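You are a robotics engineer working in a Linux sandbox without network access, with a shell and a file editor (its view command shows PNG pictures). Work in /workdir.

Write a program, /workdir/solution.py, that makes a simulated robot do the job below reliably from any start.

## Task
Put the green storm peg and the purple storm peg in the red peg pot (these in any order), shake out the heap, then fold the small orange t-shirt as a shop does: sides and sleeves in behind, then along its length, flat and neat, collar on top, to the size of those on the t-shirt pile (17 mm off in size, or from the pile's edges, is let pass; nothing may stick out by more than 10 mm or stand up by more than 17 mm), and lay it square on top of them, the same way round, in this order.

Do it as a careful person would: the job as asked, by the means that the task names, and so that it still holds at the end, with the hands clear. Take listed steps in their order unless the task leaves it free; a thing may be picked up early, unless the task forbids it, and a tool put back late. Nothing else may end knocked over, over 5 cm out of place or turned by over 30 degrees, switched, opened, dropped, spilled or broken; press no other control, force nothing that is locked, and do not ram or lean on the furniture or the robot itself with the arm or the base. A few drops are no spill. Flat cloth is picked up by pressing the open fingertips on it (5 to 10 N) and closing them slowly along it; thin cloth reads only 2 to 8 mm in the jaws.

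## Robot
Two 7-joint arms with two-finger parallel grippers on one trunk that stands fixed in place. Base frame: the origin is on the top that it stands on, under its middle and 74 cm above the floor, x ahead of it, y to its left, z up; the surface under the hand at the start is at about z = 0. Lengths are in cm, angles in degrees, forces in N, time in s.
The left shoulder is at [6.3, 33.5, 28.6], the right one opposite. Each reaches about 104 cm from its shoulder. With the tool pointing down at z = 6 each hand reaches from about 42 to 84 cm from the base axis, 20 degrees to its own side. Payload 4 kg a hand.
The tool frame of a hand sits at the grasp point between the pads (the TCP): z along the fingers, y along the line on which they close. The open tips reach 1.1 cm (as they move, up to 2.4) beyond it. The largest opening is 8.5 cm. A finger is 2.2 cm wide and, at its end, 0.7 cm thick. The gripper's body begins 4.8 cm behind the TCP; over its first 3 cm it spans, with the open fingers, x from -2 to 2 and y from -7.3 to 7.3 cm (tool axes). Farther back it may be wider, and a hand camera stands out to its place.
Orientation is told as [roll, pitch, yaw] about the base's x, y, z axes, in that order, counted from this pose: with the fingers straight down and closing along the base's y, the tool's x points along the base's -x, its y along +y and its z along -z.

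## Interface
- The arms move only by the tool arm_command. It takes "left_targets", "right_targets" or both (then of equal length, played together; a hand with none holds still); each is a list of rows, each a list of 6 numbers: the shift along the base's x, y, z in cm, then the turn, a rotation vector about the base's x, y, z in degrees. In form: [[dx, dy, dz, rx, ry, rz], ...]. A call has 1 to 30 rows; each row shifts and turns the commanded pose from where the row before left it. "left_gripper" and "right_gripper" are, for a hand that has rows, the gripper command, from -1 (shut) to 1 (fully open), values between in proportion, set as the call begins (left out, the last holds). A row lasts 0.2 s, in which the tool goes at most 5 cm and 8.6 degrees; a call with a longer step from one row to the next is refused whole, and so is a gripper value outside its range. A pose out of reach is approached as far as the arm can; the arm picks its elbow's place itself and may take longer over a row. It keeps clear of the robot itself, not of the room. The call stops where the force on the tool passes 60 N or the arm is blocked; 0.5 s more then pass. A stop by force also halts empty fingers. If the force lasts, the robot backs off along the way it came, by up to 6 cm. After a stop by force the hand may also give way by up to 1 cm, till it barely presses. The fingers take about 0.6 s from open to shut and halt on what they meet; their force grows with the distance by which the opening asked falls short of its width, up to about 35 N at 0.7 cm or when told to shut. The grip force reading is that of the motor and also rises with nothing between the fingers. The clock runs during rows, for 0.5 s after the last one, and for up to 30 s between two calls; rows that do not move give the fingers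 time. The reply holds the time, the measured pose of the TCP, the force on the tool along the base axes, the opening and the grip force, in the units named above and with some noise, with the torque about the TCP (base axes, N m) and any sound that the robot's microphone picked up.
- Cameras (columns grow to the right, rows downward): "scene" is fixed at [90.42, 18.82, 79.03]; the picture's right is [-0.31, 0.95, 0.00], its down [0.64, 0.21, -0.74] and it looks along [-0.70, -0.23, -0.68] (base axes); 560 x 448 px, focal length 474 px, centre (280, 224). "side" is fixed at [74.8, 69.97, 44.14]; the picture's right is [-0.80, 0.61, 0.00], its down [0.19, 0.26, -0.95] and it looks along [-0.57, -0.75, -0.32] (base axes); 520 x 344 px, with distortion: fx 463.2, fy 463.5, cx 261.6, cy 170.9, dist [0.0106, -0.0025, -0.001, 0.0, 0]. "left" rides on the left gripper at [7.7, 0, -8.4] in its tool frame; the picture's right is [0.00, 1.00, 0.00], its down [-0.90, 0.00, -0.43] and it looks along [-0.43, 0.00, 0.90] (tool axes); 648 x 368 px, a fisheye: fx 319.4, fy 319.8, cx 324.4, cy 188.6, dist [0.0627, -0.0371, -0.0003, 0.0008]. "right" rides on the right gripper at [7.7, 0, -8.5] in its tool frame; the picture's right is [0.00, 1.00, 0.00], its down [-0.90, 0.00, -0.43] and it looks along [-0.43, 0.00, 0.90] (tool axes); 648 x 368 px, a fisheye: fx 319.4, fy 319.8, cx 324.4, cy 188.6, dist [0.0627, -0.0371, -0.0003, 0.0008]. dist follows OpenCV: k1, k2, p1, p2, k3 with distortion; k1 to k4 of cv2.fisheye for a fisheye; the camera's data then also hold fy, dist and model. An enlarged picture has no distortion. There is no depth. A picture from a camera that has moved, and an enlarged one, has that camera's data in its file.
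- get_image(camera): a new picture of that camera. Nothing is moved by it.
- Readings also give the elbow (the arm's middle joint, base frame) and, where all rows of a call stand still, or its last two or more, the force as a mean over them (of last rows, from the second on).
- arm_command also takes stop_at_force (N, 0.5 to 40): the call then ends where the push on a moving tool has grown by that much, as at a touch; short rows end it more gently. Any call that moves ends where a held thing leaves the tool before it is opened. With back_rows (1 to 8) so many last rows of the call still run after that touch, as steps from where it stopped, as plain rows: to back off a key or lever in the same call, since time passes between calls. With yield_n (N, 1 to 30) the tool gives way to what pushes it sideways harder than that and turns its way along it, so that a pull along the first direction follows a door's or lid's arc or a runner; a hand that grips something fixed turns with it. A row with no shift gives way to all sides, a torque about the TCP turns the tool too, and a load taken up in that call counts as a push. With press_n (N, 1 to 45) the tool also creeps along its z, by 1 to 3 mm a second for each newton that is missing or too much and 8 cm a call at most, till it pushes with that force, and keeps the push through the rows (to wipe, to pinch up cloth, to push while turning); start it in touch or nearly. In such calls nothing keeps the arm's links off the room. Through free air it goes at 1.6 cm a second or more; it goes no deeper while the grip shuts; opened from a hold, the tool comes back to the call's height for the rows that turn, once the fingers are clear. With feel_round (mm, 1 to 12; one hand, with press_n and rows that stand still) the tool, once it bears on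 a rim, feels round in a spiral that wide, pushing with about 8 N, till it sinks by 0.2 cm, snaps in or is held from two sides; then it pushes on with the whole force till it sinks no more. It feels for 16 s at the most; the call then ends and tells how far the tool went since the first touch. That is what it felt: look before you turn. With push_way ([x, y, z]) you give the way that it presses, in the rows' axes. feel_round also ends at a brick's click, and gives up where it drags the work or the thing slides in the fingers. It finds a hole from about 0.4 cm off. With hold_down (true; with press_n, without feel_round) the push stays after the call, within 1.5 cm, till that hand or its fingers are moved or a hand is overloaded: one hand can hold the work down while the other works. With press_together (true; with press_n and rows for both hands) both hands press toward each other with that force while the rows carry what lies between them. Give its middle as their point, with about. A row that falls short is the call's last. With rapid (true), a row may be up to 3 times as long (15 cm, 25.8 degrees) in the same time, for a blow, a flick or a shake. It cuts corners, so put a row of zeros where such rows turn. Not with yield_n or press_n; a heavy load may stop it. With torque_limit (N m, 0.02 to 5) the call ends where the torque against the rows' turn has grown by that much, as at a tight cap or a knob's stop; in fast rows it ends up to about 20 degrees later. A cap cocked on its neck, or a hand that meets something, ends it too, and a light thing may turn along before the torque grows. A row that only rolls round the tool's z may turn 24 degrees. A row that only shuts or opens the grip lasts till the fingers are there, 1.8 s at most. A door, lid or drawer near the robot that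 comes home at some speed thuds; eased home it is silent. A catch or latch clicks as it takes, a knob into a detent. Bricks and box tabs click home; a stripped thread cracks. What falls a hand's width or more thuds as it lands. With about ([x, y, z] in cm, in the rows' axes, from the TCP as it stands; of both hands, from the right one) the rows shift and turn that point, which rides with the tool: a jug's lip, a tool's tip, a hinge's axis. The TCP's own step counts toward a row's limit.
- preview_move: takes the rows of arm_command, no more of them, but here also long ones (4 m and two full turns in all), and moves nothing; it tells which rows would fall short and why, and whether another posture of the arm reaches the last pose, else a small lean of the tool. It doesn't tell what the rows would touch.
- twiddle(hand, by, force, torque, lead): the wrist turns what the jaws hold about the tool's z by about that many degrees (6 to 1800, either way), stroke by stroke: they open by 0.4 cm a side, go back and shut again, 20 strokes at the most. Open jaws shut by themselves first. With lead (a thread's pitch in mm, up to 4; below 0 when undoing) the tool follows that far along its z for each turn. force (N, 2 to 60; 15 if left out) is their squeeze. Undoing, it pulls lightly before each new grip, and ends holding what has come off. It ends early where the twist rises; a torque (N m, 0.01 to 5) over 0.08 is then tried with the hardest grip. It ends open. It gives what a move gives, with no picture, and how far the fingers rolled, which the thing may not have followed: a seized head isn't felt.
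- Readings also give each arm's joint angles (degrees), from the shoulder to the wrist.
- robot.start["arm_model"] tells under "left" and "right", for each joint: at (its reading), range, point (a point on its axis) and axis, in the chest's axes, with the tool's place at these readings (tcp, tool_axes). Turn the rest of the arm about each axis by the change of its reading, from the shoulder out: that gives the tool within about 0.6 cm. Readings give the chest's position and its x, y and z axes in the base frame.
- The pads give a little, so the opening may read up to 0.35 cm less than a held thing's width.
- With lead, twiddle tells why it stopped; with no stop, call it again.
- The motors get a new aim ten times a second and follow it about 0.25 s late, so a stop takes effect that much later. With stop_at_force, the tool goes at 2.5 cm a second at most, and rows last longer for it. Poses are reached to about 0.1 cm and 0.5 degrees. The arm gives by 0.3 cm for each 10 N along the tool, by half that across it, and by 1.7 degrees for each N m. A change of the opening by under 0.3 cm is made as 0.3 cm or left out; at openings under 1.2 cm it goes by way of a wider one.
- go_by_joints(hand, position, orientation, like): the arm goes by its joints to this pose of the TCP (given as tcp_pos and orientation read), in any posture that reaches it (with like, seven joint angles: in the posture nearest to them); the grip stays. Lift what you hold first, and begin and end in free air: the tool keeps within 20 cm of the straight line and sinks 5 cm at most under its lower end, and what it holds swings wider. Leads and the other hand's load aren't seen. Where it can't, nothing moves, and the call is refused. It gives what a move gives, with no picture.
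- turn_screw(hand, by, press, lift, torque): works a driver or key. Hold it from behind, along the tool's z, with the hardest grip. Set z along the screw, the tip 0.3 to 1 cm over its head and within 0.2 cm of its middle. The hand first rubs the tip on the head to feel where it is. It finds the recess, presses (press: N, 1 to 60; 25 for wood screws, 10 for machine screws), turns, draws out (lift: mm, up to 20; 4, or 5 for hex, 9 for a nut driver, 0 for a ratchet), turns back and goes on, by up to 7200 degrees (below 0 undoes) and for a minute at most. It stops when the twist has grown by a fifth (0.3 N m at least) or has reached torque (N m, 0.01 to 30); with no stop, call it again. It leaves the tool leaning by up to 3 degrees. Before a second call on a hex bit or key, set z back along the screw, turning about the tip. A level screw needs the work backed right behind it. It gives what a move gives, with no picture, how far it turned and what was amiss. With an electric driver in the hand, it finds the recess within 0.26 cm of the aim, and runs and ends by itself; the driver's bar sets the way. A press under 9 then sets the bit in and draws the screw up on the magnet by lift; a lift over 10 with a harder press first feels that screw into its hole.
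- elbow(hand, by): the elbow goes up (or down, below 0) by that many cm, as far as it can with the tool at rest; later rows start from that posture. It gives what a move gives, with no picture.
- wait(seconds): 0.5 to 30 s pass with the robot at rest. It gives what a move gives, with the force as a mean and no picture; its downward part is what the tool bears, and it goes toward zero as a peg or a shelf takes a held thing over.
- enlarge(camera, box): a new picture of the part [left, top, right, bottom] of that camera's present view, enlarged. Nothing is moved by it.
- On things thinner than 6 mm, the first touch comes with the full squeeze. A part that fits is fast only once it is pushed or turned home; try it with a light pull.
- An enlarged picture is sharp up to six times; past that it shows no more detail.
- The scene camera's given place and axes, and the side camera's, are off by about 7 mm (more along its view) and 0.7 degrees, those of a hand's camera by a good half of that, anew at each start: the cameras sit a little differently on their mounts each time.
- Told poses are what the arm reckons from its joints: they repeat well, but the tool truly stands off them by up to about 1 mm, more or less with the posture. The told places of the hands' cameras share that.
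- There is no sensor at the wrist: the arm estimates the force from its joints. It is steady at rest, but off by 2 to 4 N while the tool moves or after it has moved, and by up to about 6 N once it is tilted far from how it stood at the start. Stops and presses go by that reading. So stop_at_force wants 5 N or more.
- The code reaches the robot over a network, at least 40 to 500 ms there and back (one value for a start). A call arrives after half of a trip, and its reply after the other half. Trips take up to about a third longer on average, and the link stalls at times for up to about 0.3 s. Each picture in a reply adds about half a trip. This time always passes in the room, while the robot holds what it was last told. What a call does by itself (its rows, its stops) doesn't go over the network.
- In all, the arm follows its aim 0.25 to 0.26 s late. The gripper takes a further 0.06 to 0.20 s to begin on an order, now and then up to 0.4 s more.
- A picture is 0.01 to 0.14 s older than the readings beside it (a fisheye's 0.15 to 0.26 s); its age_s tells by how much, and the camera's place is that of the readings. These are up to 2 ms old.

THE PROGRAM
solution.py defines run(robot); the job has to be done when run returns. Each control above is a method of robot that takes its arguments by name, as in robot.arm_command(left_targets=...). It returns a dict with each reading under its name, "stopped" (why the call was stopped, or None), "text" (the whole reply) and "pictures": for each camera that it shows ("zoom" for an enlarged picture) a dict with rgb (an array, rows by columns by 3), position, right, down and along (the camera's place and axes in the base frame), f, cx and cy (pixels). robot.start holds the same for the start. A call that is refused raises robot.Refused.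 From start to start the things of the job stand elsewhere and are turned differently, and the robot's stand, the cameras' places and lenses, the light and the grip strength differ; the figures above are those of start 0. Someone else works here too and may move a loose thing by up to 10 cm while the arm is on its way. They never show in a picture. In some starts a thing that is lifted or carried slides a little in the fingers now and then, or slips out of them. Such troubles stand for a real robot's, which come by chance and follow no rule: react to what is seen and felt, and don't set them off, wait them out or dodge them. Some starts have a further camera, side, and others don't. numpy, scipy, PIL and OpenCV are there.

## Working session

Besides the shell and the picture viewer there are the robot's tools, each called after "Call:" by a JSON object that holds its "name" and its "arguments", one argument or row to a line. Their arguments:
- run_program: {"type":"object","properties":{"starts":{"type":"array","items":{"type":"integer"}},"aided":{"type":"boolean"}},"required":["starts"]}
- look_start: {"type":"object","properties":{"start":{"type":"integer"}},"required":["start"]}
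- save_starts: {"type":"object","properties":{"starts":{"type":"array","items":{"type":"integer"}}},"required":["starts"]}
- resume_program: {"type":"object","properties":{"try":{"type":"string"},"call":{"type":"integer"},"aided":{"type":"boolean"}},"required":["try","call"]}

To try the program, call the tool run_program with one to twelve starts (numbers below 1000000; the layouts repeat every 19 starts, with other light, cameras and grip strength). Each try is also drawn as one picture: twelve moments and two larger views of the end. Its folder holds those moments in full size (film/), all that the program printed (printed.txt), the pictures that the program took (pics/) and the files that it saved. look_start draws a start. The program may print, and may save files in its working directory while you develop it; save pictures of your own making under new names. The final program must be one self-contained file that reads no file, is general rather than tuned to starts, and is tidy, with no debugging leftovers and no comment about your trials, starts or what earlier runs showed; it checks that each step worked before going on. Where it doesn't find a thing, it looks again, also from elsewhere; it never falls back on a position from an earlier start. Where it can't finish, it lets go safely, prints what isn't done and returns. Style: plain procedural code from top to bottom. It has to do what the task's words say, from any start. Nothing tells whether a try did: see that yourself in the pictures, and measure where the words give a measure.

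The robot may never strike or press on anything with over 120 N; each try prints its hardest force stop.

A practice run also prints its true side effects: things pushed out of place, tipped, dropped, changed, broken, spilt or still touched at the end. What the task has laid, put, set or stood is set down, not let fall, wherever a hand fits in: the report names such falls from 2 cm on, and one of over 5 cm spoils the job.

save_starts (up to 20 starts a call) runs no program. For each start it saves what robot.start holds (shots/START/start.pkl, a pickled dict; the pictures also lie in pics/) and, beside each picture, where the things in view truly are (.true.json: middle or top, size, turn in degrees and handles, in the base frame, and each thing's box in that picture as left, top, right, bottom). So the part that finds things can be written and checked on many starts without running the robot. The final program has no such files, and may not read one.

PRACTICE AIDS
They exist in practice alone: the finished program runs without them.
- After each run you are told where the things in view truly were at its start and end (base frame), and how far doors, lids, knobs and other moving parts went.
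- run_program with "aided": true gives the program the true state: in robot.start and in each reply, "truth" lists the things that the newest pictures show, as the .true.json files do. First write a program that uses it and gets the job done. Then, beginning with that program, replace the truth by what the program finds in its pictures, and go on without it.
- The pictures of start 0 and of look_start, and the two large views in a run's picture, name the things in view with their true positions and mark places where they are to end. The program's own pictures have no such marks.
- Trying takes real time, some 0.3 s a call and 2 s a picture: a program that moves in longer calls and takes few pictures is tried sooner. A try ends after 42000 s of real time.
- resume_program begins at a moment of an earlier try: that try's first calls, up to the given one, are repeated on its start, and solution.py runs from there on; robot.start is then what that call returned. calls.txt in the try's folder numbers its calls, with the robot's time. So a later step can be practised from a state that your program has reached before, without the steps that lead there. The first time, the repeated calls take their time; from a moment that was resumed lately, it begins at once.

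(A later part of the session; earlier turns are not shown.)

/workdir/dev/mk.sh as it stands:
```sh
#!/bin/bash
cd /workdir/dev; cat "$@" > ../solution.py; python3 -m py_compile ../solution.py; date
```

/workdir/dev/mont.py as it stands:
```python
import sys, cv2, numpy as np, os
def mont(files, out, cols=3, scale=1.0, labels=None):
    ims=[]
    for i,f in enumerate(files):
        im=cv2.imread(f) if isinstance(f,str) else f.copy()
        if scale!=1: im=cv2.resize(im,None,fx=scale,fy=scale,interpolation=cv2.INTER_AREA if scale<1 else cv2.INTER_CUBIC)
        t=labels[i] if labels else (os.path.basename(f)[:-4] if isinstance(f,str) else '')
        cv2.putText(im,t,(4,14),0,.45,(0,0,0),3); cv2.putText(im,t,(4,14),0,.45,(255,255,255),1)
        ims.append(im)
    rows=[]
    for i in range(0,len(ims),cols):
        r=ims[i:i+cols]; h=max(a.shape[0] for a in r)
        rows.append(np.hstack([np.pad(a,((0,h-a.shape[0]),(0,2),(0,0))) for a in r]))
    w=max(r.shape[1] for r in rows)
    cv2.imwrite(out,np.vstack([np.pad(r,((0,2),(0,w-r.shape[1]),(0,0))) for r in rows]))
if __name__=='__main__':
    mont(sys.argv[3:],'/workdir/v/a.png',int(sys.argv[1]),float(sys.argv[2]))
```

```bash
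cd /workdir/dev && cat > base.py <<'EOF'
import numpy as np
import cv2
from scipy import ndimage, optimize
from scipy.spatial.transform import Rotation

HANDS = ("left", "right")
SIDE = {"left": 1, "right": -1}
OTHER = {"left": "right", "right": "left"}
DOWN = np.diag([-1.0, 1.0, -1.0])
state = {}


def note(reply):
    state.update({k: v for k, v in reply.items() if k != "pictures"})
    return reply


def tool_axes(pose):
    """A pose is x, y, z, yaw and the lean of the fingers toward the base's x and y."""
    lean = Rotation.from_rotvec([pose[5], -pose[4], 0], degrees=True)
    return (lean * Rotation.from_euler("z", pose[3], degrees=True)).as_matrix() @ DOWN


def bearing(hand, point):
    return np.degrees(np.arctan2(point[1] - 33 * SIDE[hand], point[0] - 6))


def wrap(angle, period=360):
    return (angle + period / 2) % period - period / 2


def pose_of(hand):
    R = Rotation.from_euler("xyz", state[hand + "_orientation"], degrees=True).as_matrix() @ DOWN
    z = R[:, 2]
    lean = z[:2] / (np.hypot(*z[:2]) + 1e-9) * np.degrees(np.arctan2(np.hypot(*z[:2]), -z[2]))
    flat = Rotation.from_rotvec([-lean[1], lean[0], 0], degrees=True).as_matrix() @ R @ DOWN
    p = state[hand + "_tcp_pos"]
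    middle = 180 + bearing(hand, p)
    return np.r_[p, middle + wrap(np.degrees(np.arctan2(flat[1, 0], flat[0, 0])) - middle), lean]


def row_between(a, b):
    turn = Rotation.from_matrix(tool_axes(b) @ tool_axes(a).T).as_rotvec(degrees=True)
    return [float(v) for v in np.r_[b[:3] - a[:3], turn]]


def move(robot, ways, grips=None, step=4.8, turn=8.3, **options):
    """Take each hand through its poses, all hands in step."""
    ways = {h: np.vstack([pose_of(h), np.array(w, float).reshape(-1, 6)]) for h, w in ways.items()}
    legs = len(next(iter(ways.values()))) - 1
    steps = np.broadcast_to(step, legs)
    rows = {h: [] for h in ways}
    for i in range(legs):
        n = max(max(np.linalg.norm(w[i + 1, :3] - w[i, :3]) / steps[i], np.linalg.norm(w[i + 1, 3:] - w[i, 3:]) / turn)
                for w in ways.values())
        n = max(int(np.ceil(n)), 1)
        for h, w in ways.items():
            line = np.linspace(w[i], w[i + 1], n + 1)
            rows[h] += [row_between(a, b) for a, b in zip(line, line[1:])]
    for i in range(0, len(rows[h]), 30):
        call = {h + "_targets": r[i:i + 30] for h, r in rows.items()}
        call.update({h + "_gripper": float(g) for h, g in (grips or {}).items()})
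        reply = note(robot.arm_command(**call, **options))
        if reply["stopped"]:
            break
    return reply


def jaws(width):
    return float(np.clip(width / 4.25 - 1, -1, 1))


def grip(robot, grips, rows=1, **options):
    call = {h + "_targets": [[0.0] * 6] * rows for h in grips}
    call.update({h + "_gripper": float(g) for h, g in grips.items()})
    return note(robot.arm_command(**call, **options))


def go_home(robot, hand, pose):
    s = SIDE[hand]
    angles = Rotation.from_matrix(tool_axes(pose) @ DOWN).as_euler("xyz", degrees=True)
    return note(robot.go_by_joints(hand=hand, position=[float(v) for v in pose[:3]], orientation=[float(v) for v in angles],
                                   like=[20 * s, 10, -10 * s, 85, 0, 70, 0]))


def project(cam, points):
    d = np.asarray(points, float) - cam["position"]
    x, y, z = d @ cam["right"], d @ cam["down"], d @ cam["along"]
    if cam.get("model") == "fisheye":
        r = np.hypot(x, y) + 1e-9
        t = np.arctan2(r, z)
        k = cam["dist"]
        s = t * (1 + k[0] * t ** 2 + k[1] * t ** 4 + k[2] * t ** 6 + k[3] * t ** 8) / r
        s = np.where(t < 1.3, s, 1e3)
        x, y = x * s, y * s
    else:
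        z = np.maximum(z, 1e-3)
        x, y = x / z, y / z
        if "dist" in cam:
            k1, k2, p1, p2, k3 = cam["dist"]
            r2 = np.minimum(x * x + y * y, 2.0)
            s = 1 + k1 * r2 + k2 * r2 ** 2 + k3 * r2 ** 3
            x, y = x * s + 2 * p1 * x * y + p2 * (r2 + 2 * x * x), y * s + p1 * (r2 + 2 * y * y) + 2 * p2 * x * y
    return np.stack([cam["cx"] + cam["f"] * x, cam["cy"] + cam.get("fy", cam["f"]) * y], -1)


def rays(cam, pixels):
    pixels = np.asarray(pixels, float)
    x, y = (pixels[..., 0] - cam["cx"]) / cam["f"], (pixels[..., 1] - cam["cy"]) / cam.get("fy", cam["f"])
    z = np.ones_like(x)
    if cam.get("model") == "fisheye":
        r = np.hypot(x, y) + 1e-9
        t, k = r.copy(), cam["dist"]
        for _ in range(8):
            t = r / (1 + k[0] * t ** 2 + k[1] * t ** 4 + k[2] * t ** 6 + k[3] * t ** 8)
        x, y, z = x / r * np.sin(t), y / r * np.sin(t), np.cos(t)
    elif "dist" in cam:
        r2 = x * x + y * y
        s = 1 + cam["dist"][0] * r2 + cam["dist"][1] * r2 ** 2
        x, y = x / s, y / s
    d = x[..., None] * cam["right"] + y[..., None] * cam["down"] + z[..., None] * cam["along"]
    return d / np.linalg.norm(d, axis=-1, keepdims=True)


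def on_level(cam, pixels, z):
    d = rays(cam, pixels)
    return cam["position"] + d * ((z - cam["position"][2]) / d[..., 2])[..., None]
EOF
cat > dbg.py <<'EOF'

import time
T0 = time.time()
def shirt():
    for t in state.get("truth", []):
        if "orange" in t["name"]: return t
def show(r, tag=""):
    print("==", tag, "real", round(time.time() - T0), "t", r.get("time_s"), r["stopped"], [l for l in r["text"].split("\n") if "reach" in l or "sound" in l or "short" in l])
    for h in HANDS:
        print("  ", h[0], np.round(pose_of(h), 1).tolist(), "F", state[h + "_wrist_force"], "w", state[h + "_grip_width"], "q", np.round(state[h + "_joint angles"]).astype(int).tolist())
    t = shirt()
    if t: print("   own", t["own_corners"], "neck", t["neck"], "open", t["lies_open"], "top", t["top_z"])
    return r
EOF
cat > e2.py <<'EOF'

def side_pose(h, p, lean=90):
    s = SIDE[h]
    return np.r_[p, 180 - 90 * s, 0, -s * lean]

def lowest():
    c = np.array(shirt()["own_corners"])
    return c[c[:, 2].argmin()]

def run(robot):
    note(robot.start)
    print("wall", time.time())
    variant = {90: 0, 96: 0, 127: 1, 84: 1}[int(robot.start["pictures"]["scene"]["position"][0])]
    show(go_home(robot, "left", np.array([40, 35, 40, 150, 0, 0])), "home")
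    show(go_home(robot, "right", np.array([40, -25, 40, 210, 0, 0])), "home")
    c = shirt()["centre"]
    show(move(robot, {"right": [[c[0], c[1], 14, 250, 0, 0]], "left": [side_pose("left", [36, 30, 25], 70)]}, {"right": jaws(4)}), "above")
    show(move(robot, {"right": [[c[0], c[1], 7.0, 250, 0, 0]]}), "down")
    show(grip(robot, {"right": -1}), "shut")
    h = "right"
    for k in range(2):
        o = OTHER[h]; s = SIDE[h]
        top = side_pose(h, [36, 2, 78], 70)
        show(move(robot, {h: [top], o: [side_pose(o, [36, -s * 28, 25], 70)]}), "up")
        up = np.array([0, 0, 1, 0, 0, 0])
        show(move(robot, {h: [top - 13 * up, top, top - 13 * up, top, top, top]}, step=14, rapid=True), "shaken")
        robot.get_image(camera=o)
        show(note(robot.get_image(camera="scene")), "pic")
        p = lowest()
        if variant == 0:
            show(move(robot, {o: [side_pose(o, p + [0, -s * 12, 4], 75), side_pose(o, p + [0, s * 1, 2.5], 75)]}), "at tip")
            robot.get_image(camera=o)
            show(grip(robot, {o: -1}), "shut")
        else:
            t = top - (p[2] - 1) * up
            show(move(robot, {h: [t, t + [0, s * 22, -17, 0, 0, 0]], o: [side_pose(o, [36, -s * 25, 30], 40), side_pose(o, [36, -s * 18, 25], 30)]}, {o: jaws(4)}), "laid")
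            robot.get_image(camera=o)
            p = lowest() + [0, s * 2.5, 0]
            y = 180 + 90 * s
            show(move(robot, {o: [[p[0], p[1], 10, y, 0, 0], [p[0], p[1], 3.0, y, 0, 0]]}), "at tip")
            show(grip(robot, {o: jaws(4)}, 4, press_n=7), "press")
            show(grip(robot, {o: -1}, 4, press_n=7), "shut")
            robot.get_image(camera=o)
        if k == 0:
            show(move(robot, {h: [side_pose(h, [36, s * 20, pose_of(h)[2]], 40)]}, {h: 1}), "let go")
            h = o
    L = np.linalg.norm(pose_of("left")[:3] - pose_of("right")[:3])
    print("apart", L)
    show(move(robot, {g: [side_pose(g, [45, 4 + SIDE[g] * 25, 45], 45)] for g in HANDS}), "spread")
    robot.get_image(camera="scene")
    show(move(robot, {g: [side_pose(g, [48, 4 + SIDE[g] * 25, 25], 45), side_pose(g, [22, 4 + SIDE[g] * 25, 9], 30)] for g in HANDS}), "laid")
    show(grip(robot, {g: 1 for g in HANDS}), "open")
    show(move(robot, {"left": [[35, 5, 50, 180, 25, 0]], "right": [[35, -35, 40, 180, 0, 0]]}), "look")
    robot.get_image(camera="left")
    robot.get_image(camera="scene")
    print("wall", time.time())
EOF
./mk.sh base.py dbg.py e2.py
```

```text
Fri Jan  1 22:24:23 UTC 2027
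```

Call:
{"name": "run_program", "arguments": {
  "starts": [0,2,5,13],
  "aided": true
}}

```text
start 0: the program ran to its end; ended at 75 s after 27 calls; force stops 0; side effects: none; picture: runs/003_start0/film.png
truly, at the start (base frame, cm): green storm peg middle [48.3, -31.7, 1.2], turned -92.0 degrees; red peg pot middle [32.2, -29.5, 3.4], turned 172.0 degrees; purple storm peg middle [42.4, -30.9, 1.2], turned -106.0 degrees; small orange t-shirt middle [36.8, -3.6, 3.0], its own corners (two of the hem, then the upper outer ends) [[36.0, 3.5, 0.2], [36.6, -2.0, 0.1], [26.6, -7.2, 0.1], [44.3, 2.4, 0.1]], the middle of its top edge [34.1, -12.2, 0.4], 20% lying open; peg tray middle [38.9, -30.4, 0.6], turned 82.0 degrees
truly, at the end (base frame, cm): green storm peg middle [48.3, -31.7, 1.2], turned -92.0 degrees; red peg pot middle [32.2, -29.5, 3.4], turned 172.0 degrees; purple storm peg middle [42.4, -30.9, 1.2], turned -106.0 degrees; small orange t-shirt middle [28.9, 4.9, 1.1], its own corners (two of the hem, then the upper outer ends) [[39.1, 2.0, 1.7], [30.3, -18.8, 0.2], [44.8, -7.3, 0.2], [29.2, 23.2, 2.9]], the middle of its top edge [36.4, 17.3, 0.2], 50% lying open; peg tray middle [38.9, -30.4, 0.6], turned 82.0 degrees
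8], [37.6, -5.6, 74.4], [36.0, 4.4, 78.0]] neck [32.4, 5.0, 67.2] open 0.11 top 81.5
== at tip real 1107 t 55.1 None []
   l [36.0, 2.0, 78.0, 90.1, -0.0, -69.9] F [-0.5, 0.7, -1.1] w 0.15 q [-10, 7, -18, 48, -68, 97, 55]
   r [32.6, -4.0, 46.4, 270.2, -0.1, 74.9] F [-0.3, 1.0, 2.6] w 8.52 q [-66, 3, -64, 120, -74, 82, 120]
   own [[35.7, -3.1, 50.2], [32.7, -5.1, 43.8], [37.5, -5.6, 74.3], [36.0, 4.4, 78.0]] neck [32.4, 5.0, 67.2] open 0.11 top 81.5
== shut real 1181 t 57.8 None []
   l [36.0, 2.0, 78.0, 90.1, -0.0, -69.9] F [-0.6, 0.6, -1.2] w 0.15 q [-10, 7, -18, 48, -68, 97, 55]
   r [32.7, -4.1, 46.4, 270.2, -0.1, 74.9] F [-0.4, 0.9, 2.6] w 0.24 q [-66, 3, -64, 120, -74, 82, 120]
   own [[34.0, -2.4, 50.3], [32.2, -5.3, 44.1], [37.4, -5.6, 74.3], [36.0, 4.4, 78.0]] neck [32.3, 5.1, 67.3] open 0.11 top 81.5
apart 32.39512463319134
== spread real 1306 t 61.6 None []
   l [45.0, 29.0, 45.0, 90.1, 0.3, -44.9] F [-1.8, -1.0, -0.2] w 0.21 q [-31, 16, -8, 78, -40, 103, 109]
   r [44.9, -20.9, 44.9, 270.1, 0.0, 45.2] F [-0.6, 1.7, 2.3] w 0.24 q [-53, 20, -55, 82, -30, 86, 92]
   own [[48.6, 2.5, 26.1], [44.3, -22.9, 43.8], [44.3, -6.6, 18.7], [44.9, 30.5, 46.7]] neck [45.5, 17.6, 28.7] open 0.18 top 49.0
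== laid real 1465 t 67.2 None ['right hand out of reach, approached as far as the arm can: row 11 (row 11: joint 4 at its end (1 is at the shoulder); short by 1.5 cm and 1.0 degrees)']
   l [25.7, 29.1, 11.2, 89.8, -0.4, -32.5] F [0.2, -1.5, -1.5] w 0.15 q [-38, 22, -6, 143, -40, 41, 158]
   r [27.1, -21.0, 12.1, 270.1, -0.2, 33.0] F [-0.1, 2.1, 1.2] w 0.24 q [-58, 34, -62, 145, -12, 19, 103]
   own [[38.6, 1.6, 1.6], [26.2, -23.0, 11.5], [44.9, -7.3, 0.2], [25.7, 30.1, 13.2]] neck [35.7, 17.1, 0.2] open 0.42 top 15.3
== open real 1511 t 69.0 None []
   l [25.7, 29.1, 11.2, 89.8, -0.4, -32.5] F [0.1, -0.6, -1.5] w 8.49 q [-38, 22, -6, 143, -40, 41, 158]
   r [27.1, -21.0, 12.1, 270.1, -0.2, 33.0] F [0.0, 1.1, 1.3] w 8.49 q [-58, 34, -62, 145, -12, 19, 103]
   own [[39.1, 2.0, 1.7], [30.3, -18.8, 0.2], [44.8, -7.3, 0.2], [29.2, 23.2, 3.0]] neck [36.4, 17.3, 0.2] open 0.5 top 4.5
== look real 1527 t 73.9 None []
   l [35.0, 5.0, 50.0, 179.8, 24.8, 0.1] F [0.4, -0.5, -2.9] w 8.49 q [-69, -39, -58, 72, -37, 99, -5]
   r [35.0, -34.9, 40.0, 179.8, -0.0, -0.1] F [0.1, 0.4, 0.5] w 8.49 q [-95, -12, -72, 91, -12, 93, 23]
   own [[39.1, 2.0, 1.7], [30.3, -18.8, 0.2], [44.8, -7.3, 0.2], [29.2, 23.2, 2.9]] neck [36.4, 17.3, 0.2] open 0.5 top 4.5
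wall 1798843845.1790648

start 2: the program ran to its end; ended at 65 s after 27 calls; force stops 0; side effects: peg pot tipped; peg pot was pushed out of place; peg tray was pushed out of place; picture: runs/003_start2/film.png
truly, at the start (base frame, cm): green storm peg middle [39.1, -28.3, 1.2], turned -96.0 degrees; red peg pot middle [23.2, -25.0, 3.4], turned 168.0 degrees; purple storm peg middle [33.3, -27.1, 1.2], turned -110.0 degrees; small orange t-shirt middle [29.2, 3.2, 3.0], its own corners (two of the hem, then the upper outer ends) [[30.0, -3.9, 0.2], [29.4, 1.6, 0.1], [39.4, 6.8, 0.1], [21.7, -2.8, 0.1]], the middle of its top edge [31.9, 11.8, 0.4], 20% lying open; peg tray middle [29.8, -26.4, 0.6], turned 78.0 degrees; folded yellow t-shirt middle [35.2, 49.3, 5.2], turned 69.0 degrees
truly, at the end (base frame, cm): green storm peg middle [39.0, -19.7, 1.2], turned -95.0 degrees; red peg pot middle [21.1, -14.5, 5.3], turned 106.0 degrees; purple storm peg middle [33.4, -15.4, 1.2], turned -111.0 degrees; small orange t-shirt middle [39.0, -17.2, 2.6], its own corners (two of the hem, then the upper outer ends) [[30.7, -25.0, 1.2], [46.0, -26.8, 1.0], [44.7, -21.3, 0.1], [38.8, -15.2, 0.5]], the middle of its top edge [51.9, -10.8, 0.8], 29% lying open; peg tray middle [29.6, -16.9, 0.6], turned 79.0 degrees
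32.3, -9.3, 0.1], [34.7, 9.2, 1.1]] neck [42.7, 7.8, 0.4] open 0.36 top 6.2
== at tip real 667 t 48.7 None []
   l [36.0, 2.0, 78.0, 90.1, 0.1, -70.0] F [1.7, -2.6, -1.5] w 0.0 q [-13, 7, -21, 48, -67, 96, 55]
   r [31.9, -8.7, 3.9, 271.3, -0.4, 69.0] F [-0.8, -10.5, 37.9] w 8.53 q [-52, 93, -53, 134, -32, 3, 152]
   own [[25.8, -10.0, 0.6], [44.9, -17.1, 0.4], [32.3, -9.1, 0.1], [34.7, 9.2, 1.1]] neck [42.7, 7.8, 0.4] open 0.33 top 6.4
== shut real 779 t 52.8 None []
   l [36.0, 2.0, 78.0, 90.1, 0.1, -70.0] F [2.1, -2.5, -1.4] w 0.0 q [-13, 7, -21, 48, -67, 96, 55]
   r [31.9, -8.6, 4.0, 271.4, -0.5, 69.3] F [-0.3, -6.4, 37.6] w 0.41 q [-52, 93, -53, 134, -31, 3, 152]
   own [[26.9, -10.1, 0.7], [44.8, -17.0, 0.4], [32.3, -9.0, 0.1], [34.7, 9.2, 1.1]] neck [42.7, 7.8, 0.4] open 0.33 top 6.3
apart 74.86463116852977
== spread real 856 t 55.5 None []
   l [45.0, 29.0, 45.0, 90.0, -0.4, -45.4] F [1.5, -1.9, 0.3] w 0.0 q [-34, 17, -13, 78, -39, 102, 108]
   r [45.4, -20.8, 43.6, 269.0, 0.2, 50.8] F [-2.4, 0.4, -1.9] w 0.41 q [-59, 25, -63, 86, -29, 81, 92]
   own [[43.9, -23.4, 34.6], [50.0, -23.8, 21.9], [44.8, -23.0, 9.0], [40.7, -19.4, 19.0]] neck [51.1, -9.8, 16.3] open 0.12 top 44.4
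== laid real 965 t 59.3 None ['right hand out of reach, approached as far as the arm can: row 11 (row 11: joint 4 at its end (1 is at the shoulder); short by 1.7 cm and 1.0 degrees)']
   l [25.7, 28.9, 11.3, 90.2, 0.4, -31.9] F [-0.4, -1.6, -2.6] w 0.0 q [-40, 21, -10, 144, -40, 39, 157]
   r [27.2, -20.9, 12.1, 269.9, 0.2, 32.8] F [-1.2, 0.2, -0.4] w 0.41 q [-58, 34, -62, 145, -10, 18, 100]
   own [[30.4, -23.7, 2.2], [45.4, -26.7, 1.0], [44.7, -21.3, 0.1], [38.8, -15.2, 0.5]] neck [51.7, -10.7, 1.0] open 0.25 top 12.0
== open real 1009 t 60.9 None []
   l [25.7, 28.9, 11.3, 90.2, 0.3, -31.9] F [-0.2, -1.3, -2.7] w 8.47 q [-40, 21, -10, 144, -40, 39, 157]
   r [27.2, -20.9, 12.2, 269.9, 0.2, 32.8] F [-3.2, -0.2, -2.2] w 8.53 q [-58, 34, -63, 145, -10, 18, 100]
   own [[30.7, -25.0, 1.2], [46.0, -26.8, 1.0], [44.7, -21.3, 0.1], [38.8, -15.2, 0.5]] neck [51.9, -10.8, 0.8] open 0.29 top 7.3
== look real 1014 t 64.7 None []
   l [35.1, 5.0, 50.0, 180.2, 24.9, 0.4] F [1.5, -1.2, 0.4] w 8.47 q [-70, -40, -57, 72, -38, 100, -4]
   r [35.0, -35.0, 40.0, 179.5, 0.4, -0.1] F [-2.2, 0.3, -0.6] w 8.53 q [-97, -15, -70, 91, -14, 93, 26]
   own [[30.7, -25.0, 1.2], [46.0, -26.8, 1.0], [44.7, -21.3, 0.1], [38.8, -15.2, 0.5]] neck [51.9, -10.8, 0.8] open 0.29 top 7.3
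wall 1798843329.9791806

start 5: the program ran to its end; ended at 71 s after 33 calls; force stops 0; side effects: none; picture: runs/003_start5/film.png
truly, at the start (base frame, cm): green storm peg middle [44.0, -26.4, 1.2], turned -91.0 degrees; red peg pot middle [27.8, -24.3, 3.4], turned 173.0 degrees; purple storm peg middle [38.0, -25.6, 1.2], turned -105.0 degrees; small orange t-shirt middle [34.2, -1.9, 3.0], its own corners (two of the hem, then the upper outer ends) [[35.0, -8.9, 0.2], [34.4, -3.4, 0.1], [44.4, 1.8, 0.1], [26.7, -7.8, 0.1]], the middle of its top edge [36.9, 6.8, 0.4], 20% lying open; peg tray middle [34.5, -25.2, 0.6], turned 83.0 degrees; folded yellow t-shirt middle [39.8, 42.4, 5.2], turned 94.0 degrees; folded green t-shirt middle [40.4, 42.4, 3.1], turned 95.0 degrees; folded blue t-shirt middle [39.1, 42.8, 1.0], turned 93.0 degrees
truly, at the end (base frame, cm): green storm peg middle [44.0, -26.4, 1.2], turned -91.0 degrees; red peg pot middle [27.8, -24.3, 3.4], turned 173.0 degrees; purple storm peg middle [37.8, -25.7, 1.2], turned -102.0 degrees; small orange t-shirt middle [42.9, -19.6, 3.0], its own corners (two of the hem, then the upper outer ends) [[47.8, -30.1, 0.5], [49.9, -27.6, 0.2], [40.1, -5.4, 1.2], [38.3, -27.7, 2.2]], the middle of its top edge [40.7, -26.5, 0.5], 25% lying open; peg tray middle [34.5, -25.2, 0.6], turned 83.0 degrees
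4, 42, 30]
   own [[39.7, 2.1, 0.1], [32.3, 11.7, 1.7], [36.5, 22.8, 24.8], [29.1, -2.2, 0.1]] neck [35.1, 19.6, 3.8] open 0.22 top 29.1
== press real 1179 t 57.2 None []
   l [36.0, 24.0, 28.0, 90.4, 0.3, -69.9] F [-2.6, -3.6, -2.9] w 0.4 q [-42, 29, -10, 121, -50, 85, 152]
   r [39.5, 4.7, 3.0, 270.1, -0.0, 0.1] F [0.3, -1.6, 6.8] w 4.0 q [40, 47, -13, 94, 14, 41, 30]
   own [[39.7, 2.1, 0.1], [32.3, 11.6, 1.7], [36.5, 22.8, 24.8], [29.1, -2.2, 0.1]] neck [35.1, 19.6, 3.9] open 0.22 top 29.1
== shut real 1301 t 59.8 None []
   l [36.0, 24.0, 28.0, 90.4, 0.3, -69.9] F [-2.3, -3.6, -2.8] w 0.4 q [-42, 29, -10, 121, -50, 85, 152]
   r [39.5, 4.8, 3.3, 270.3, 0.1, 0.3] F [-1.7, -0.4, 6.8] w 0.8 q [40, 46, -13, 94, 14, 41, 30]
   own [[40.7, 2.2, 0.2], [32.6, 11.9, 1.5], [36.5, 22.8, 24.8], [29.1, -2.2, 0.1]] neck [35.5, 19.8, 3.8] open 0.21 top 29.1
apart 31.530279098035273
== spread real 1446 t 63.0 None []
   l [44.8, 27.4, 45.1, 88.8, -0.8, -46.5] F [-2.8, -32.4, -1.7] w 0.4 q [-31, 16, -11, 79, -40, 102, 109]
   r [44.6, -19.5, 44.8, 271.2, -1.2, 46.0] F [-0.3, 28.6, 0.0] w 0.68 q [-42, 16, -40, 83, -36, 89, 96]
   own [[48.7, -21.7, 39.4], [45.7, -0.8, 27.8], [45.5, 27.2, 41.4], [41.1, -18.0, 30.3]] neck [42.2, 5.2, 32.1] open 0.18 top 45.9
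== laid real 1551 t 65.2 stopped in row 7 (left hand): the held thing left the tool; the commanded pose is now the measured one []
   l [42.4, 30.6, 21.3, 91.4, 0.9, -40.3] F [1.0, -2.3, -3.4] w 0.0 q [-33, 25, -10, 109, -36, 68, 133]
   r [42.6, -22.7, 21.3, 268.6, 0.9, 40.3] F [-0.7, -1.3, 0.4] w 0.68 q [-42, 27, -37, 113, -31, 54, 117]
   own [[46.7, -25.2, 16.7], [49.0, -27.7, 0.2], [40.0, -5.3, 1.2], [36.0, -24.3, 4.8]] neck [40.4, -26.4, 0.6] open 0.2 top 21.3
== open real 1606 t 66.9 None []
   l [42.5, 30.6, 21.3, 91.4, 0.9, -40.2] F [0.7, -2.1, -2.8] w 8.52 q [-33, 25, -10, 109, -35, 68, 133]
   r [42.7, -22.7, 21.3, 268.8, 0.7, 40.2] F [-0.5, -1.1, 0.5] w 8.52 q [-42, 27, -37, 113, -30, 54, 117]
   own [[47.8, -30.1, 0.5], [49.9, -27.6, 0.2], [40.1, -5.4, 1.2], [38.3, -27.7, 2.2]] neck [40.7, -26.5, 0.5] open 0.25 top 9.1
== look real 1619 t 70.5 None []
   l [35.0, 5.0, 50.1, 180.3, 25.4, 0.1] F [-2.7, -1.2, -0.5] w 8.52 q [-60, -27, -72, 73, -19, 90, -20]
   r [35.0, -35.1, 40.1, 179.7, 0.3, -0.1] F [0.8, -0.7, 0.2] w 8.52 q [-32, -3, -25, 92, -1, 90, 6]
   own [[47.8, -30.1, 0.5], [49.9, -27.6, 0.2], [40.1, -5.4, 1.2], [38.3, -27.7, 2.2]] neck [40.7, -26.5, 0.5] open 0.25 top 9.1
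wall 1798843936.2003422

start 13: the program ran to its end; ended at 68 s after 33 calls; force stops 0; side effects: none; picture: runs/003_start13/film.png
truly, at the start (base frame, cm): green storm peg middle [39.4, -27.9, 1.2], turned -99.0 degrees; red peg pot middle [23.6, -23.6, 3.4], turned 165.0 degrees; purple storm peg middle [33.6, -26.3, 1.2], turned -113.0 degrees; small orange t-shirt middle [31.8, 1.4, 3.0], its own corners (two of the hem, then the upper outer ends) [[31.0, 8.5, 0.2], [31.6, 3.0, 0.1], [21.6, -2.2, 0.1], [39.3, 7.4, 0.1]], the middle of its top edge [29.1, -7.2, 0.4], 20% lying open; peg tray middle [30.2, -25.4, 0.6], turned 75.0 degrees
truly, at the end (base frame, cm): green storm peg middle [39.4, -27.9, 1.2], turned -99.0 degrees; red peg pot middle [23.6, -23.6, 3.4], turned 165.0 degrees; purple storm peg middle [33.6, -26.3, 1.2], turned -113.0 degrees; small orange t-shirt middle [38.0, 28.5, 2.2], its own corners (two of the hem, then the upper outer ends) [[42.9, 25.4, 1.3], [41.5, 19.3, 0.5], [43.5, 27.6, 0.1], [31.6, 32.5, 0.2]], the middle of its top edge [42.0, 34.5, 3.7], 27% lying open; peg tray middle [30.2, -25.4, 0.6], turned 75.0 degrees
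, 15.8, 0.2] open 0.24 top 11.1
== press real 1288 t 52.9 None []
   l [36.8, 28.7, 9.3, 90.8, 1.7, -58.5] F [0.4, 2.3, 0.1] w 0.48 q [-34, 49, 3, 121, -52, 66, 173]
   r [32.7, 24.0, 5.1, 266.5, 0.0, 0.7] F [0.6, -3.0, 1.7] w 4.04 q [58, 58, -15, 62, 15, 61, 13]
   own [[36.4, 27.2, 0.6], [34.0, 4.4, 0.7], [33.6, 0.7, 0.8], [31.6, 24.2, 0.1]] neck [35.1, 15.8, 0.2] open 0.24 top 11.1
== shut real 1453 t 56.0 None []
   l [36.9, 28.7, 9.2, 90.4, 1.8, -58.6] F [-1.1, 2.9, -4.5] w 0.48 q [-34, 49, 3, 121, -52, 66, 174]
   r [32.9, 24.2, 4.4, 266.3, 0.2, 1.9] F [-0.6, -3.0, 6.9] w 0.28 q [58, 58, -15, 63, 15, 58, 13]
   own [[36.4, 27.2, 0.5], [33.7, 4.7, 1.1], [33.5, 1.0, 0.8], [31.6, 24.2, 0.1]] neck [35.1, 15.8, 0.2] open 0.24 top 10.8
apart 7.67148616631745
== spread real 1583 t 59.1 stopped in row 12 (right hand): the held thing left the tool; the commanded pose is now the measured one []
   l [43.8, 28.8, 39.7, 90.2, -0.1, -47.2] F [-0.8, 0.5, -1.0] w 0.28 q [-27, 16, -1, 89, -41, 98, 118]
   r [42.9, -14.3, 38.3, 269.6, 0.0, 37.2] F [0.7, 1.7, 1.5] w 0.0 q [-35, 12, -43, 94, -30, 74, 90]
   own [[40.7, 25.4, 15.0], [44.4, 21.9, 2.7], [43.4, 31.5, 2.3], [40.1, 34.8, 24.8]] neck [42.6, 36.0, 18.7] open 0.12 top 38.1
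== laid real 1668 t 62.1 None ['right hand out of reach, approached as far as the arm can: row 10 (row 10: joint 4 at its end (1 is at the shoulder); short by 1.7 cm and 1.0 degrees)']
   l [25.7, 29.0, 11.2, 90.1, 0.2, -32.1] F [0.3, -0.7, 1.9] w 0.28 q [-32, 21, 0, 144, -42, 42, 161]
   r [27.2, -21.0, 12.2, 269.9, 0.1, 33.1] F [0.9, 0.1, 1.6] w 0.0 q [-52, 28, -51, 145, -32, 22, 124]
   own [[42.8, 25.4, 1.3], [41.6, 19.4, 0.7], [43.4, 27.6, 0.1], [31.6, 32.5, 0.1]] neck [41.7, 34.6, 3.5] open 0.25 top 9.7
== open real 1699 t 63.6 None []
   l [25.7, 29.0, 11.2, 90.0, 0.1, -32.1] F [0.0, -0.5, 1.9] w 8.52 q [-32, 21, 0, 144, -42, 42, 161]
   r [27.2, -21.0, 12.2, 269.9, 0.1, 33.1] F [1.0, 0.0, 1.8] w 8.52 q [-52, 28, -51, 145, -32, 22, 124]
   own [[42.9, 25.4, 1.3], [41.5, 19.3, 0.5], [43.5, 27.6, 0.1], [31.6, 32.5, 0.2]] neck [42.0, 34.5, 3.7] open 0.27 top 6.8
== look real 1706 t 67.6 None []
   l [35.1, 5.0, 50.0, 180.1, 24.9, 0.0] F [0.6, 0.2, 1.3] w 8.52 q [-69, -38, -59, 73, -36, 98, -6]
   r [35.0, -35.1, 40.0, 179.9, -0.3, 0.2] F [0.4, 0.5, 1.0] w 8.52 q [-55, -3, -47, 91, -2, 91, 8]
   own [[42.9, 25.4, 1.3], [41.5, 19.3, 0.5], [43.5, 27.6, 0.1], [31.6, 32.5, 0.2]] neck [42.0, 34.5, 3.7] open 0.27 top 6.8
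wall 1798844021.0143824
```

```bash
cd /workdir; cut -c1-200 runs/003_start0/printed.txt | head -60; for i in 0 2 5 13; do grep wall runs/003_start$i/printed.txt; done
```

```text
wall 1798842314.791023
== home real 6 t 6.5 None []
   l [40.0, 35.0, 40.0, 150.0, 0.3, -0.1] F [1.5, -3.0, 0.1] w 8.52 q [-3, 3, 1, 86, 0, 90, 34]
   r [47.1, -27.2, 35.0, 360.0, 0.1, 0.0] F [0.2, -0.1, 0.1] w 8.52 q [-38, 34, -82, 81, 34, 93, 140]
   own [[36.0, 3.5, 0.2], [36.6, -2.0, 0.1], [26.6, -7.2, 0.1], [44.3, 2.4, 0.1]] neck [34.1, -12.2, 0.4] open 0.2 top 9.8
== home real 14 t 13.9 None []
   l [40.0, 35.0, 40.0, 150.0, 0.2, -0.0] F [1.5, -3.0, 0.1] w 8.52 q [-3, 3, 1, 86, 0, 90, 34]
   r [40.0, -25.0, 40.0, 210.0, -0.0, 0.2] F [-0.3, 1.6, -0.7] w 8.52 q [0, 5, -15, 84, 1, 91, 16]
   own [[36.0, 3.5, 0.2], [36.6, -2.0, 0.1], [26.6, -7.2, 0.1], [44.3, 2.4, 0.1]] neck [34.1, -12.2, 0.4] open 0.2 top 9.8
== above real 18 t 17.3 None []
   l [36.0, 30.0, 25.1, 90.0, 0.3, -69.9] F [-1.2, 1.2, 0.0] w 8.52 q [-40, 35, 2, 115, -46, 91, 159]
   r [36.7, -3.5, 14.0, 250.1, 0.1, -0.4] F [-1.1, -0.3, 1.2] w 4.05 q [28, 30, -23, 104, 15, 50, 12]
   own [[36.0, 3.5, 0.2], [36.6, -2.0, 0.1], [26.6, -7.2, 0.1], [44.3, 2.4, 0.1]] neck [34.1, -12.2, 0.4] open 0.2 top 9.8
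== down real 38 t 18.8 None []
   l [36.0, 30.0, 25.1, 90.0, 0.3, -69.8] F [-1.3, 1.3, -0.3] w 8.52 q [-40, 35, 2, 115, -46, 91, 159]
   r [36.9, -3.6, 7.0, 250.0, 0.2, 0.2] F [-1.3, 0.2, 1.4] w 4.05 q [30, 36, -20, 108, 19, 38, 9]
   own [[36.0, 3.5, 0.2], [36.6, -2.2, 0.1], [26.6, -7.2, 0.1], [44.3, 2.4, 0.1]] neck [34.0, -12.4, 0.4] open 0.2 top 7.9
== shut real 127 t 21.9 None []
   l [36.0, 30.0, 25.1, 90.0, 0.2, -69.9] F [-1.3, 1.3, -0.2] w 8.52 q [-40, 35, 2, 115, -46, 91, 159]
   r [36.8, -3.7, 7.1, 250.0, 0.1, 0.3] F [-1.0, 0.7, 1.0] w 0.48 q [30, 36, -20, 109, 19, 38, 9]
   own [[36.0, 3.5, 0.2], [36.5, -2.2, 0.1], [26.6, -7.2, 0.1], [44.3, 2.4, 0.1]] neck [34.0, -12.5, 0.4] open 0.2 top 7.9
== up real 240 t 25.9 None []
   l [36.0, 28.1, 25.0, 89.8, -0.4, -70.0] F [-0.9, 1.5, -1.5] w 8.52 q [-38, 34, 1, 117, -47, 89, 159]
   r [36.1, 2.0, 78.0, 269.8, 0.1, 69.7] F [1.2, 0.8, 0.3] w 0.48 q [-18, 10, -41, 46, -55, 88, 50]
   own [[32.1, 7.8, 61.2], [36.1, 7.0, 66.3], [32.8, -0.1, 50.5], [31.0, 12.2, 52.3]] neck [41.4, 6.9, 52.6] open 0.13 top 78.4
== shaken real 350 t 29.9 None []
   l [36.0, 28.1, 25.0, 89.9, -0.3, -70.0] F [-0.9, 1.5, -1.5] w 8.52 q [-38, 34, 2, 117, -47, 89, 159]
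   r [36.0, 2.1, 78.0, 269.7, 0.1, 70.1] F [0.9, 0.8, 1.2] w 0.48 q [-21, 10, -46, 47, -54, 87, 50]
   own [[32.2, 7.3, 61.0], [36.2, 6.9, 66.1], [32.7, -1.2, 50.7], [30.8, 10.2, 51.6]] neck [41.2, 5.9, 52.4] open 0.12 top 78.3
== pic real 380 t None None []
   l [36.0, 28.1, 25.0, 89.9, -0.3, -70.0] F [-0.9, 1.5, -1.5] w 8.52 q [-38, 34, 2, 117, -47, 89, 159]
   r [36.0, 2.1, 78.0, 269.7, 0.1, 70.1] F [0.9, 0.8, 1.2] w 0.48 q [-21, 10, -46, 47, -54, 87, 50]
   own [[32.2, 7.2, 61.0], [36.2, 6.8, 66.1], [32.7, -1.4, 50.7], [30.7, 10.4, 51.6]] neck [41.1, 5.7, 52.3] open 0.12 top 78.3
== at tip real 524 t 35.2 None []
   l [32.8, -2.3, 53.2, 89.8, -0.3, -74.9] F [-1.6, 0.3, -1.5] w 8.52 q [-13, -3, -23, 110, -79, 77, 105]
   r [36.0, 2.0, 78.0, 269.7, 0.1, 70.1] F [0.7, 0.8, 1.2] w 0.48 q [-21, 10, -46, 47, -54, 87, 50]
   own [[32.5, 0.6, 61.9], [36.5, 3.9, 66.0], [27.8, -4.5, 52.7], [31.3, 0.5, 52.1]] neck [41.7, -2.3, 53.8] open 0.13 top 78.3
== shut real 707 t 39.7 None []
   l [32.7, -2.4, 53.2, 89.7, -0.2, -75.0] F [0.8, 1.2, -1.9] w 0.15 q [-13, -3, -23, 110, -79, 77, 105]
   r [36.0, 2.0, 78.0, 269.7, 0.1, 70.1] F [0.5, 0.9, 1.4] w 0.48 q [-21, 10, -46, 47, -54, 87, 50]
   own [[31.6, 0.5, 62.8], [35.9, 4.3, 66.1], [30.1, -4.1, 52.0], [32.6, -0.1, 52.6]] neck [38.8, -1.6, 53.2] open 0.11 top 78.3
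== let go real 767 t 41.8 None ['right hand out of reach, approached as far as the arm can: row 3 (row 3: joint 6 at its end (1 is at the shoulder); short by 2.5 cm and 4.0 degrees)']
   l [32.7, -2.4, 53.2, 89.8, -0.1, -75.0] F [0.5, 1.7, -1.8] w 0.15 q [-13, -3, -23, 110, -79, 77, 105]
   r [36.0, -8.7, 78.0, 270.1, 0.2, 55.6] F [0.6, 1.9, 1.1] w 8.52 q [-8, 23, -51, 8, -29, 118, 32]
   own [[35.4, -11.7, 26.0], [33.5, -15.5, 20.2], [32.9, -10.0, 49.6], [32.7, -0.1, 52.9]] neck [29.4, -0.8, 41.9] open 0.15 top 56.6
== up real 904 t 46.6 None []
   l [35.9, 2.1, 78.0, 90.1, -0.0, -69.9] F [-0.7, 0.6, -2.9] w 0.15 q [-11, 7, -19, 48, -67, 97, 55]
   r [36.0, -28.1, 25.0, 269.8, -0.2, 70.1] F [0.9, 1.6, 2.7] w 8.52 q [-67, 43, -42, 116, -35, 72, 139]
   own [[36.0, -3.0, 50.0], [33.3, -5.5, 43.9], [37.1, -5.6, 74.3], [36.0, 4.4, 78.0]] neck [32.3, 5.0, 67.3] open 0.11 top 81.5
== shaken real 1009 t 50.7 None []
   l [36.0, 2.0, 78.0, 90.2, 0.1, -69.9] F [-0.1, 0.4, -2.1] w 0.15 q [-10, 7, -18, 48, -68, 97, 55]
   r [36.0, -28.1, 25.0, 269.8, -0.2, 70.1] F [1.0, 1.6, 2.6] w 8.52 q [-67, 43, -42, 116, -35, 72, 139]
   own [[35.8, -3.1, 50.2], [32.7, -5.2, 43.8], [37.5, -5.5, 74.3], [36.0, 4.4, 78.0]] neck [32.4, 5.0, 67.2] open 0.11 top 81.5
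== pic real 1039 t None None []
   l [36.0, 2.0, 78.0, 90.2, 0.1, -69.9] F [-0.1, 0.4, -2.1] w 0.15 q [-10, 7, -18, 48, -68, 97, 55]
   r [36.0, -28.1, 25.0, 269.8, -0.2, 70.1] F [1.0, 1.6, 2.6] w 8.52 q [-67, 43, -42, 116, -35, 72, 139]
   own [[35.8, -3.1, 50.2], [32.7, -5.1, 43.8], [37.6, -5.6, 74.4], [36.0, 4.4, 78.0]] neck [32.4, 5.0, 67.2] open 0.11 top 81.5
== at tip real 1107 t 55.1 None []
   l [36.0, 2.0, 78.0, 90.1, -0.0, -69.9] F [-0.5, 0.7, -1.1] w 0.15 q [-10, 7, -18, 48, -68, 97, 55]
   r [32.6, -4.0, 46.4, 270.2, -0.1, 74.9] F [-0.3, 1.0, 2.6] w 8.52 q [-66, 3, -64, 120, -74, 82, 120]
wall 1798842314.791023
wall 1798843845.1790648
wall 1798842314.4290128
wall 1798843329.9791806
wall 1798842314.9523296
wall 1798843936.2003422
wall 1798842312.9191678
wall 1798844021.0143824
```

View /workdir/runs/003_start0/film.png

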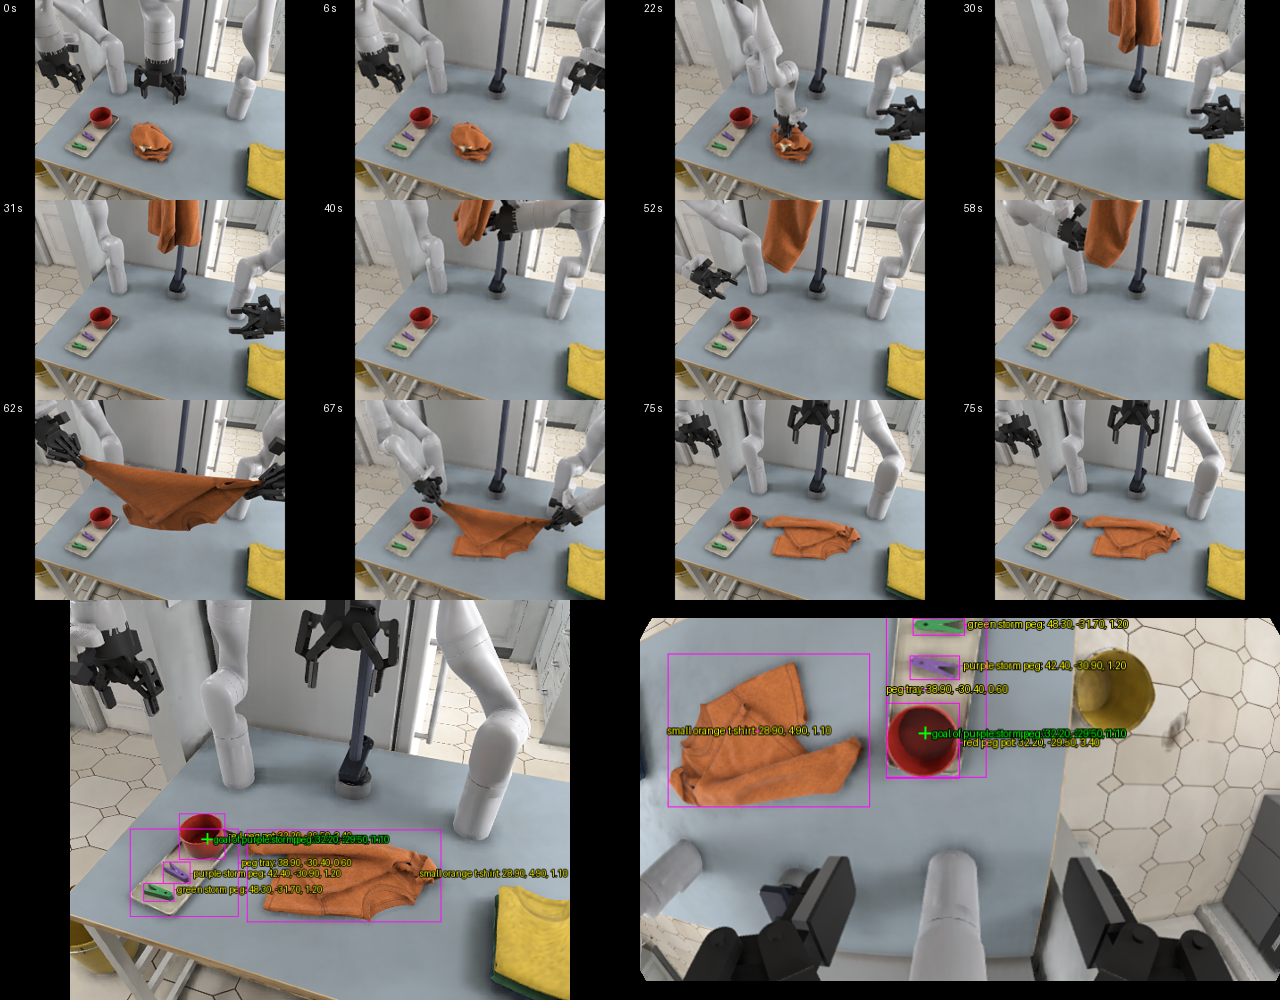

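```bash
cd /workdir; ls runs/003_start0/pics; python3 dev/mont.py 3 1 $(ls runs/003_start0/pics/*.png | grep -v /000_)
```

```text
000_left.json
000_left.png
000_right.json
000_right.png
000_scene.json
000_scene.png
000_side.json
000_side.png
012_left.json
012_left.png
013_scene.json
013_scene.png
015_left.json
015_left.png
022_right.json
022_right.png
023_scene.json
023_scene.png
025_right.json
025_right.png
029_scene.json
029_scene.png
035_left.json
035_left.png
036_scene.json
036_scene.png
```

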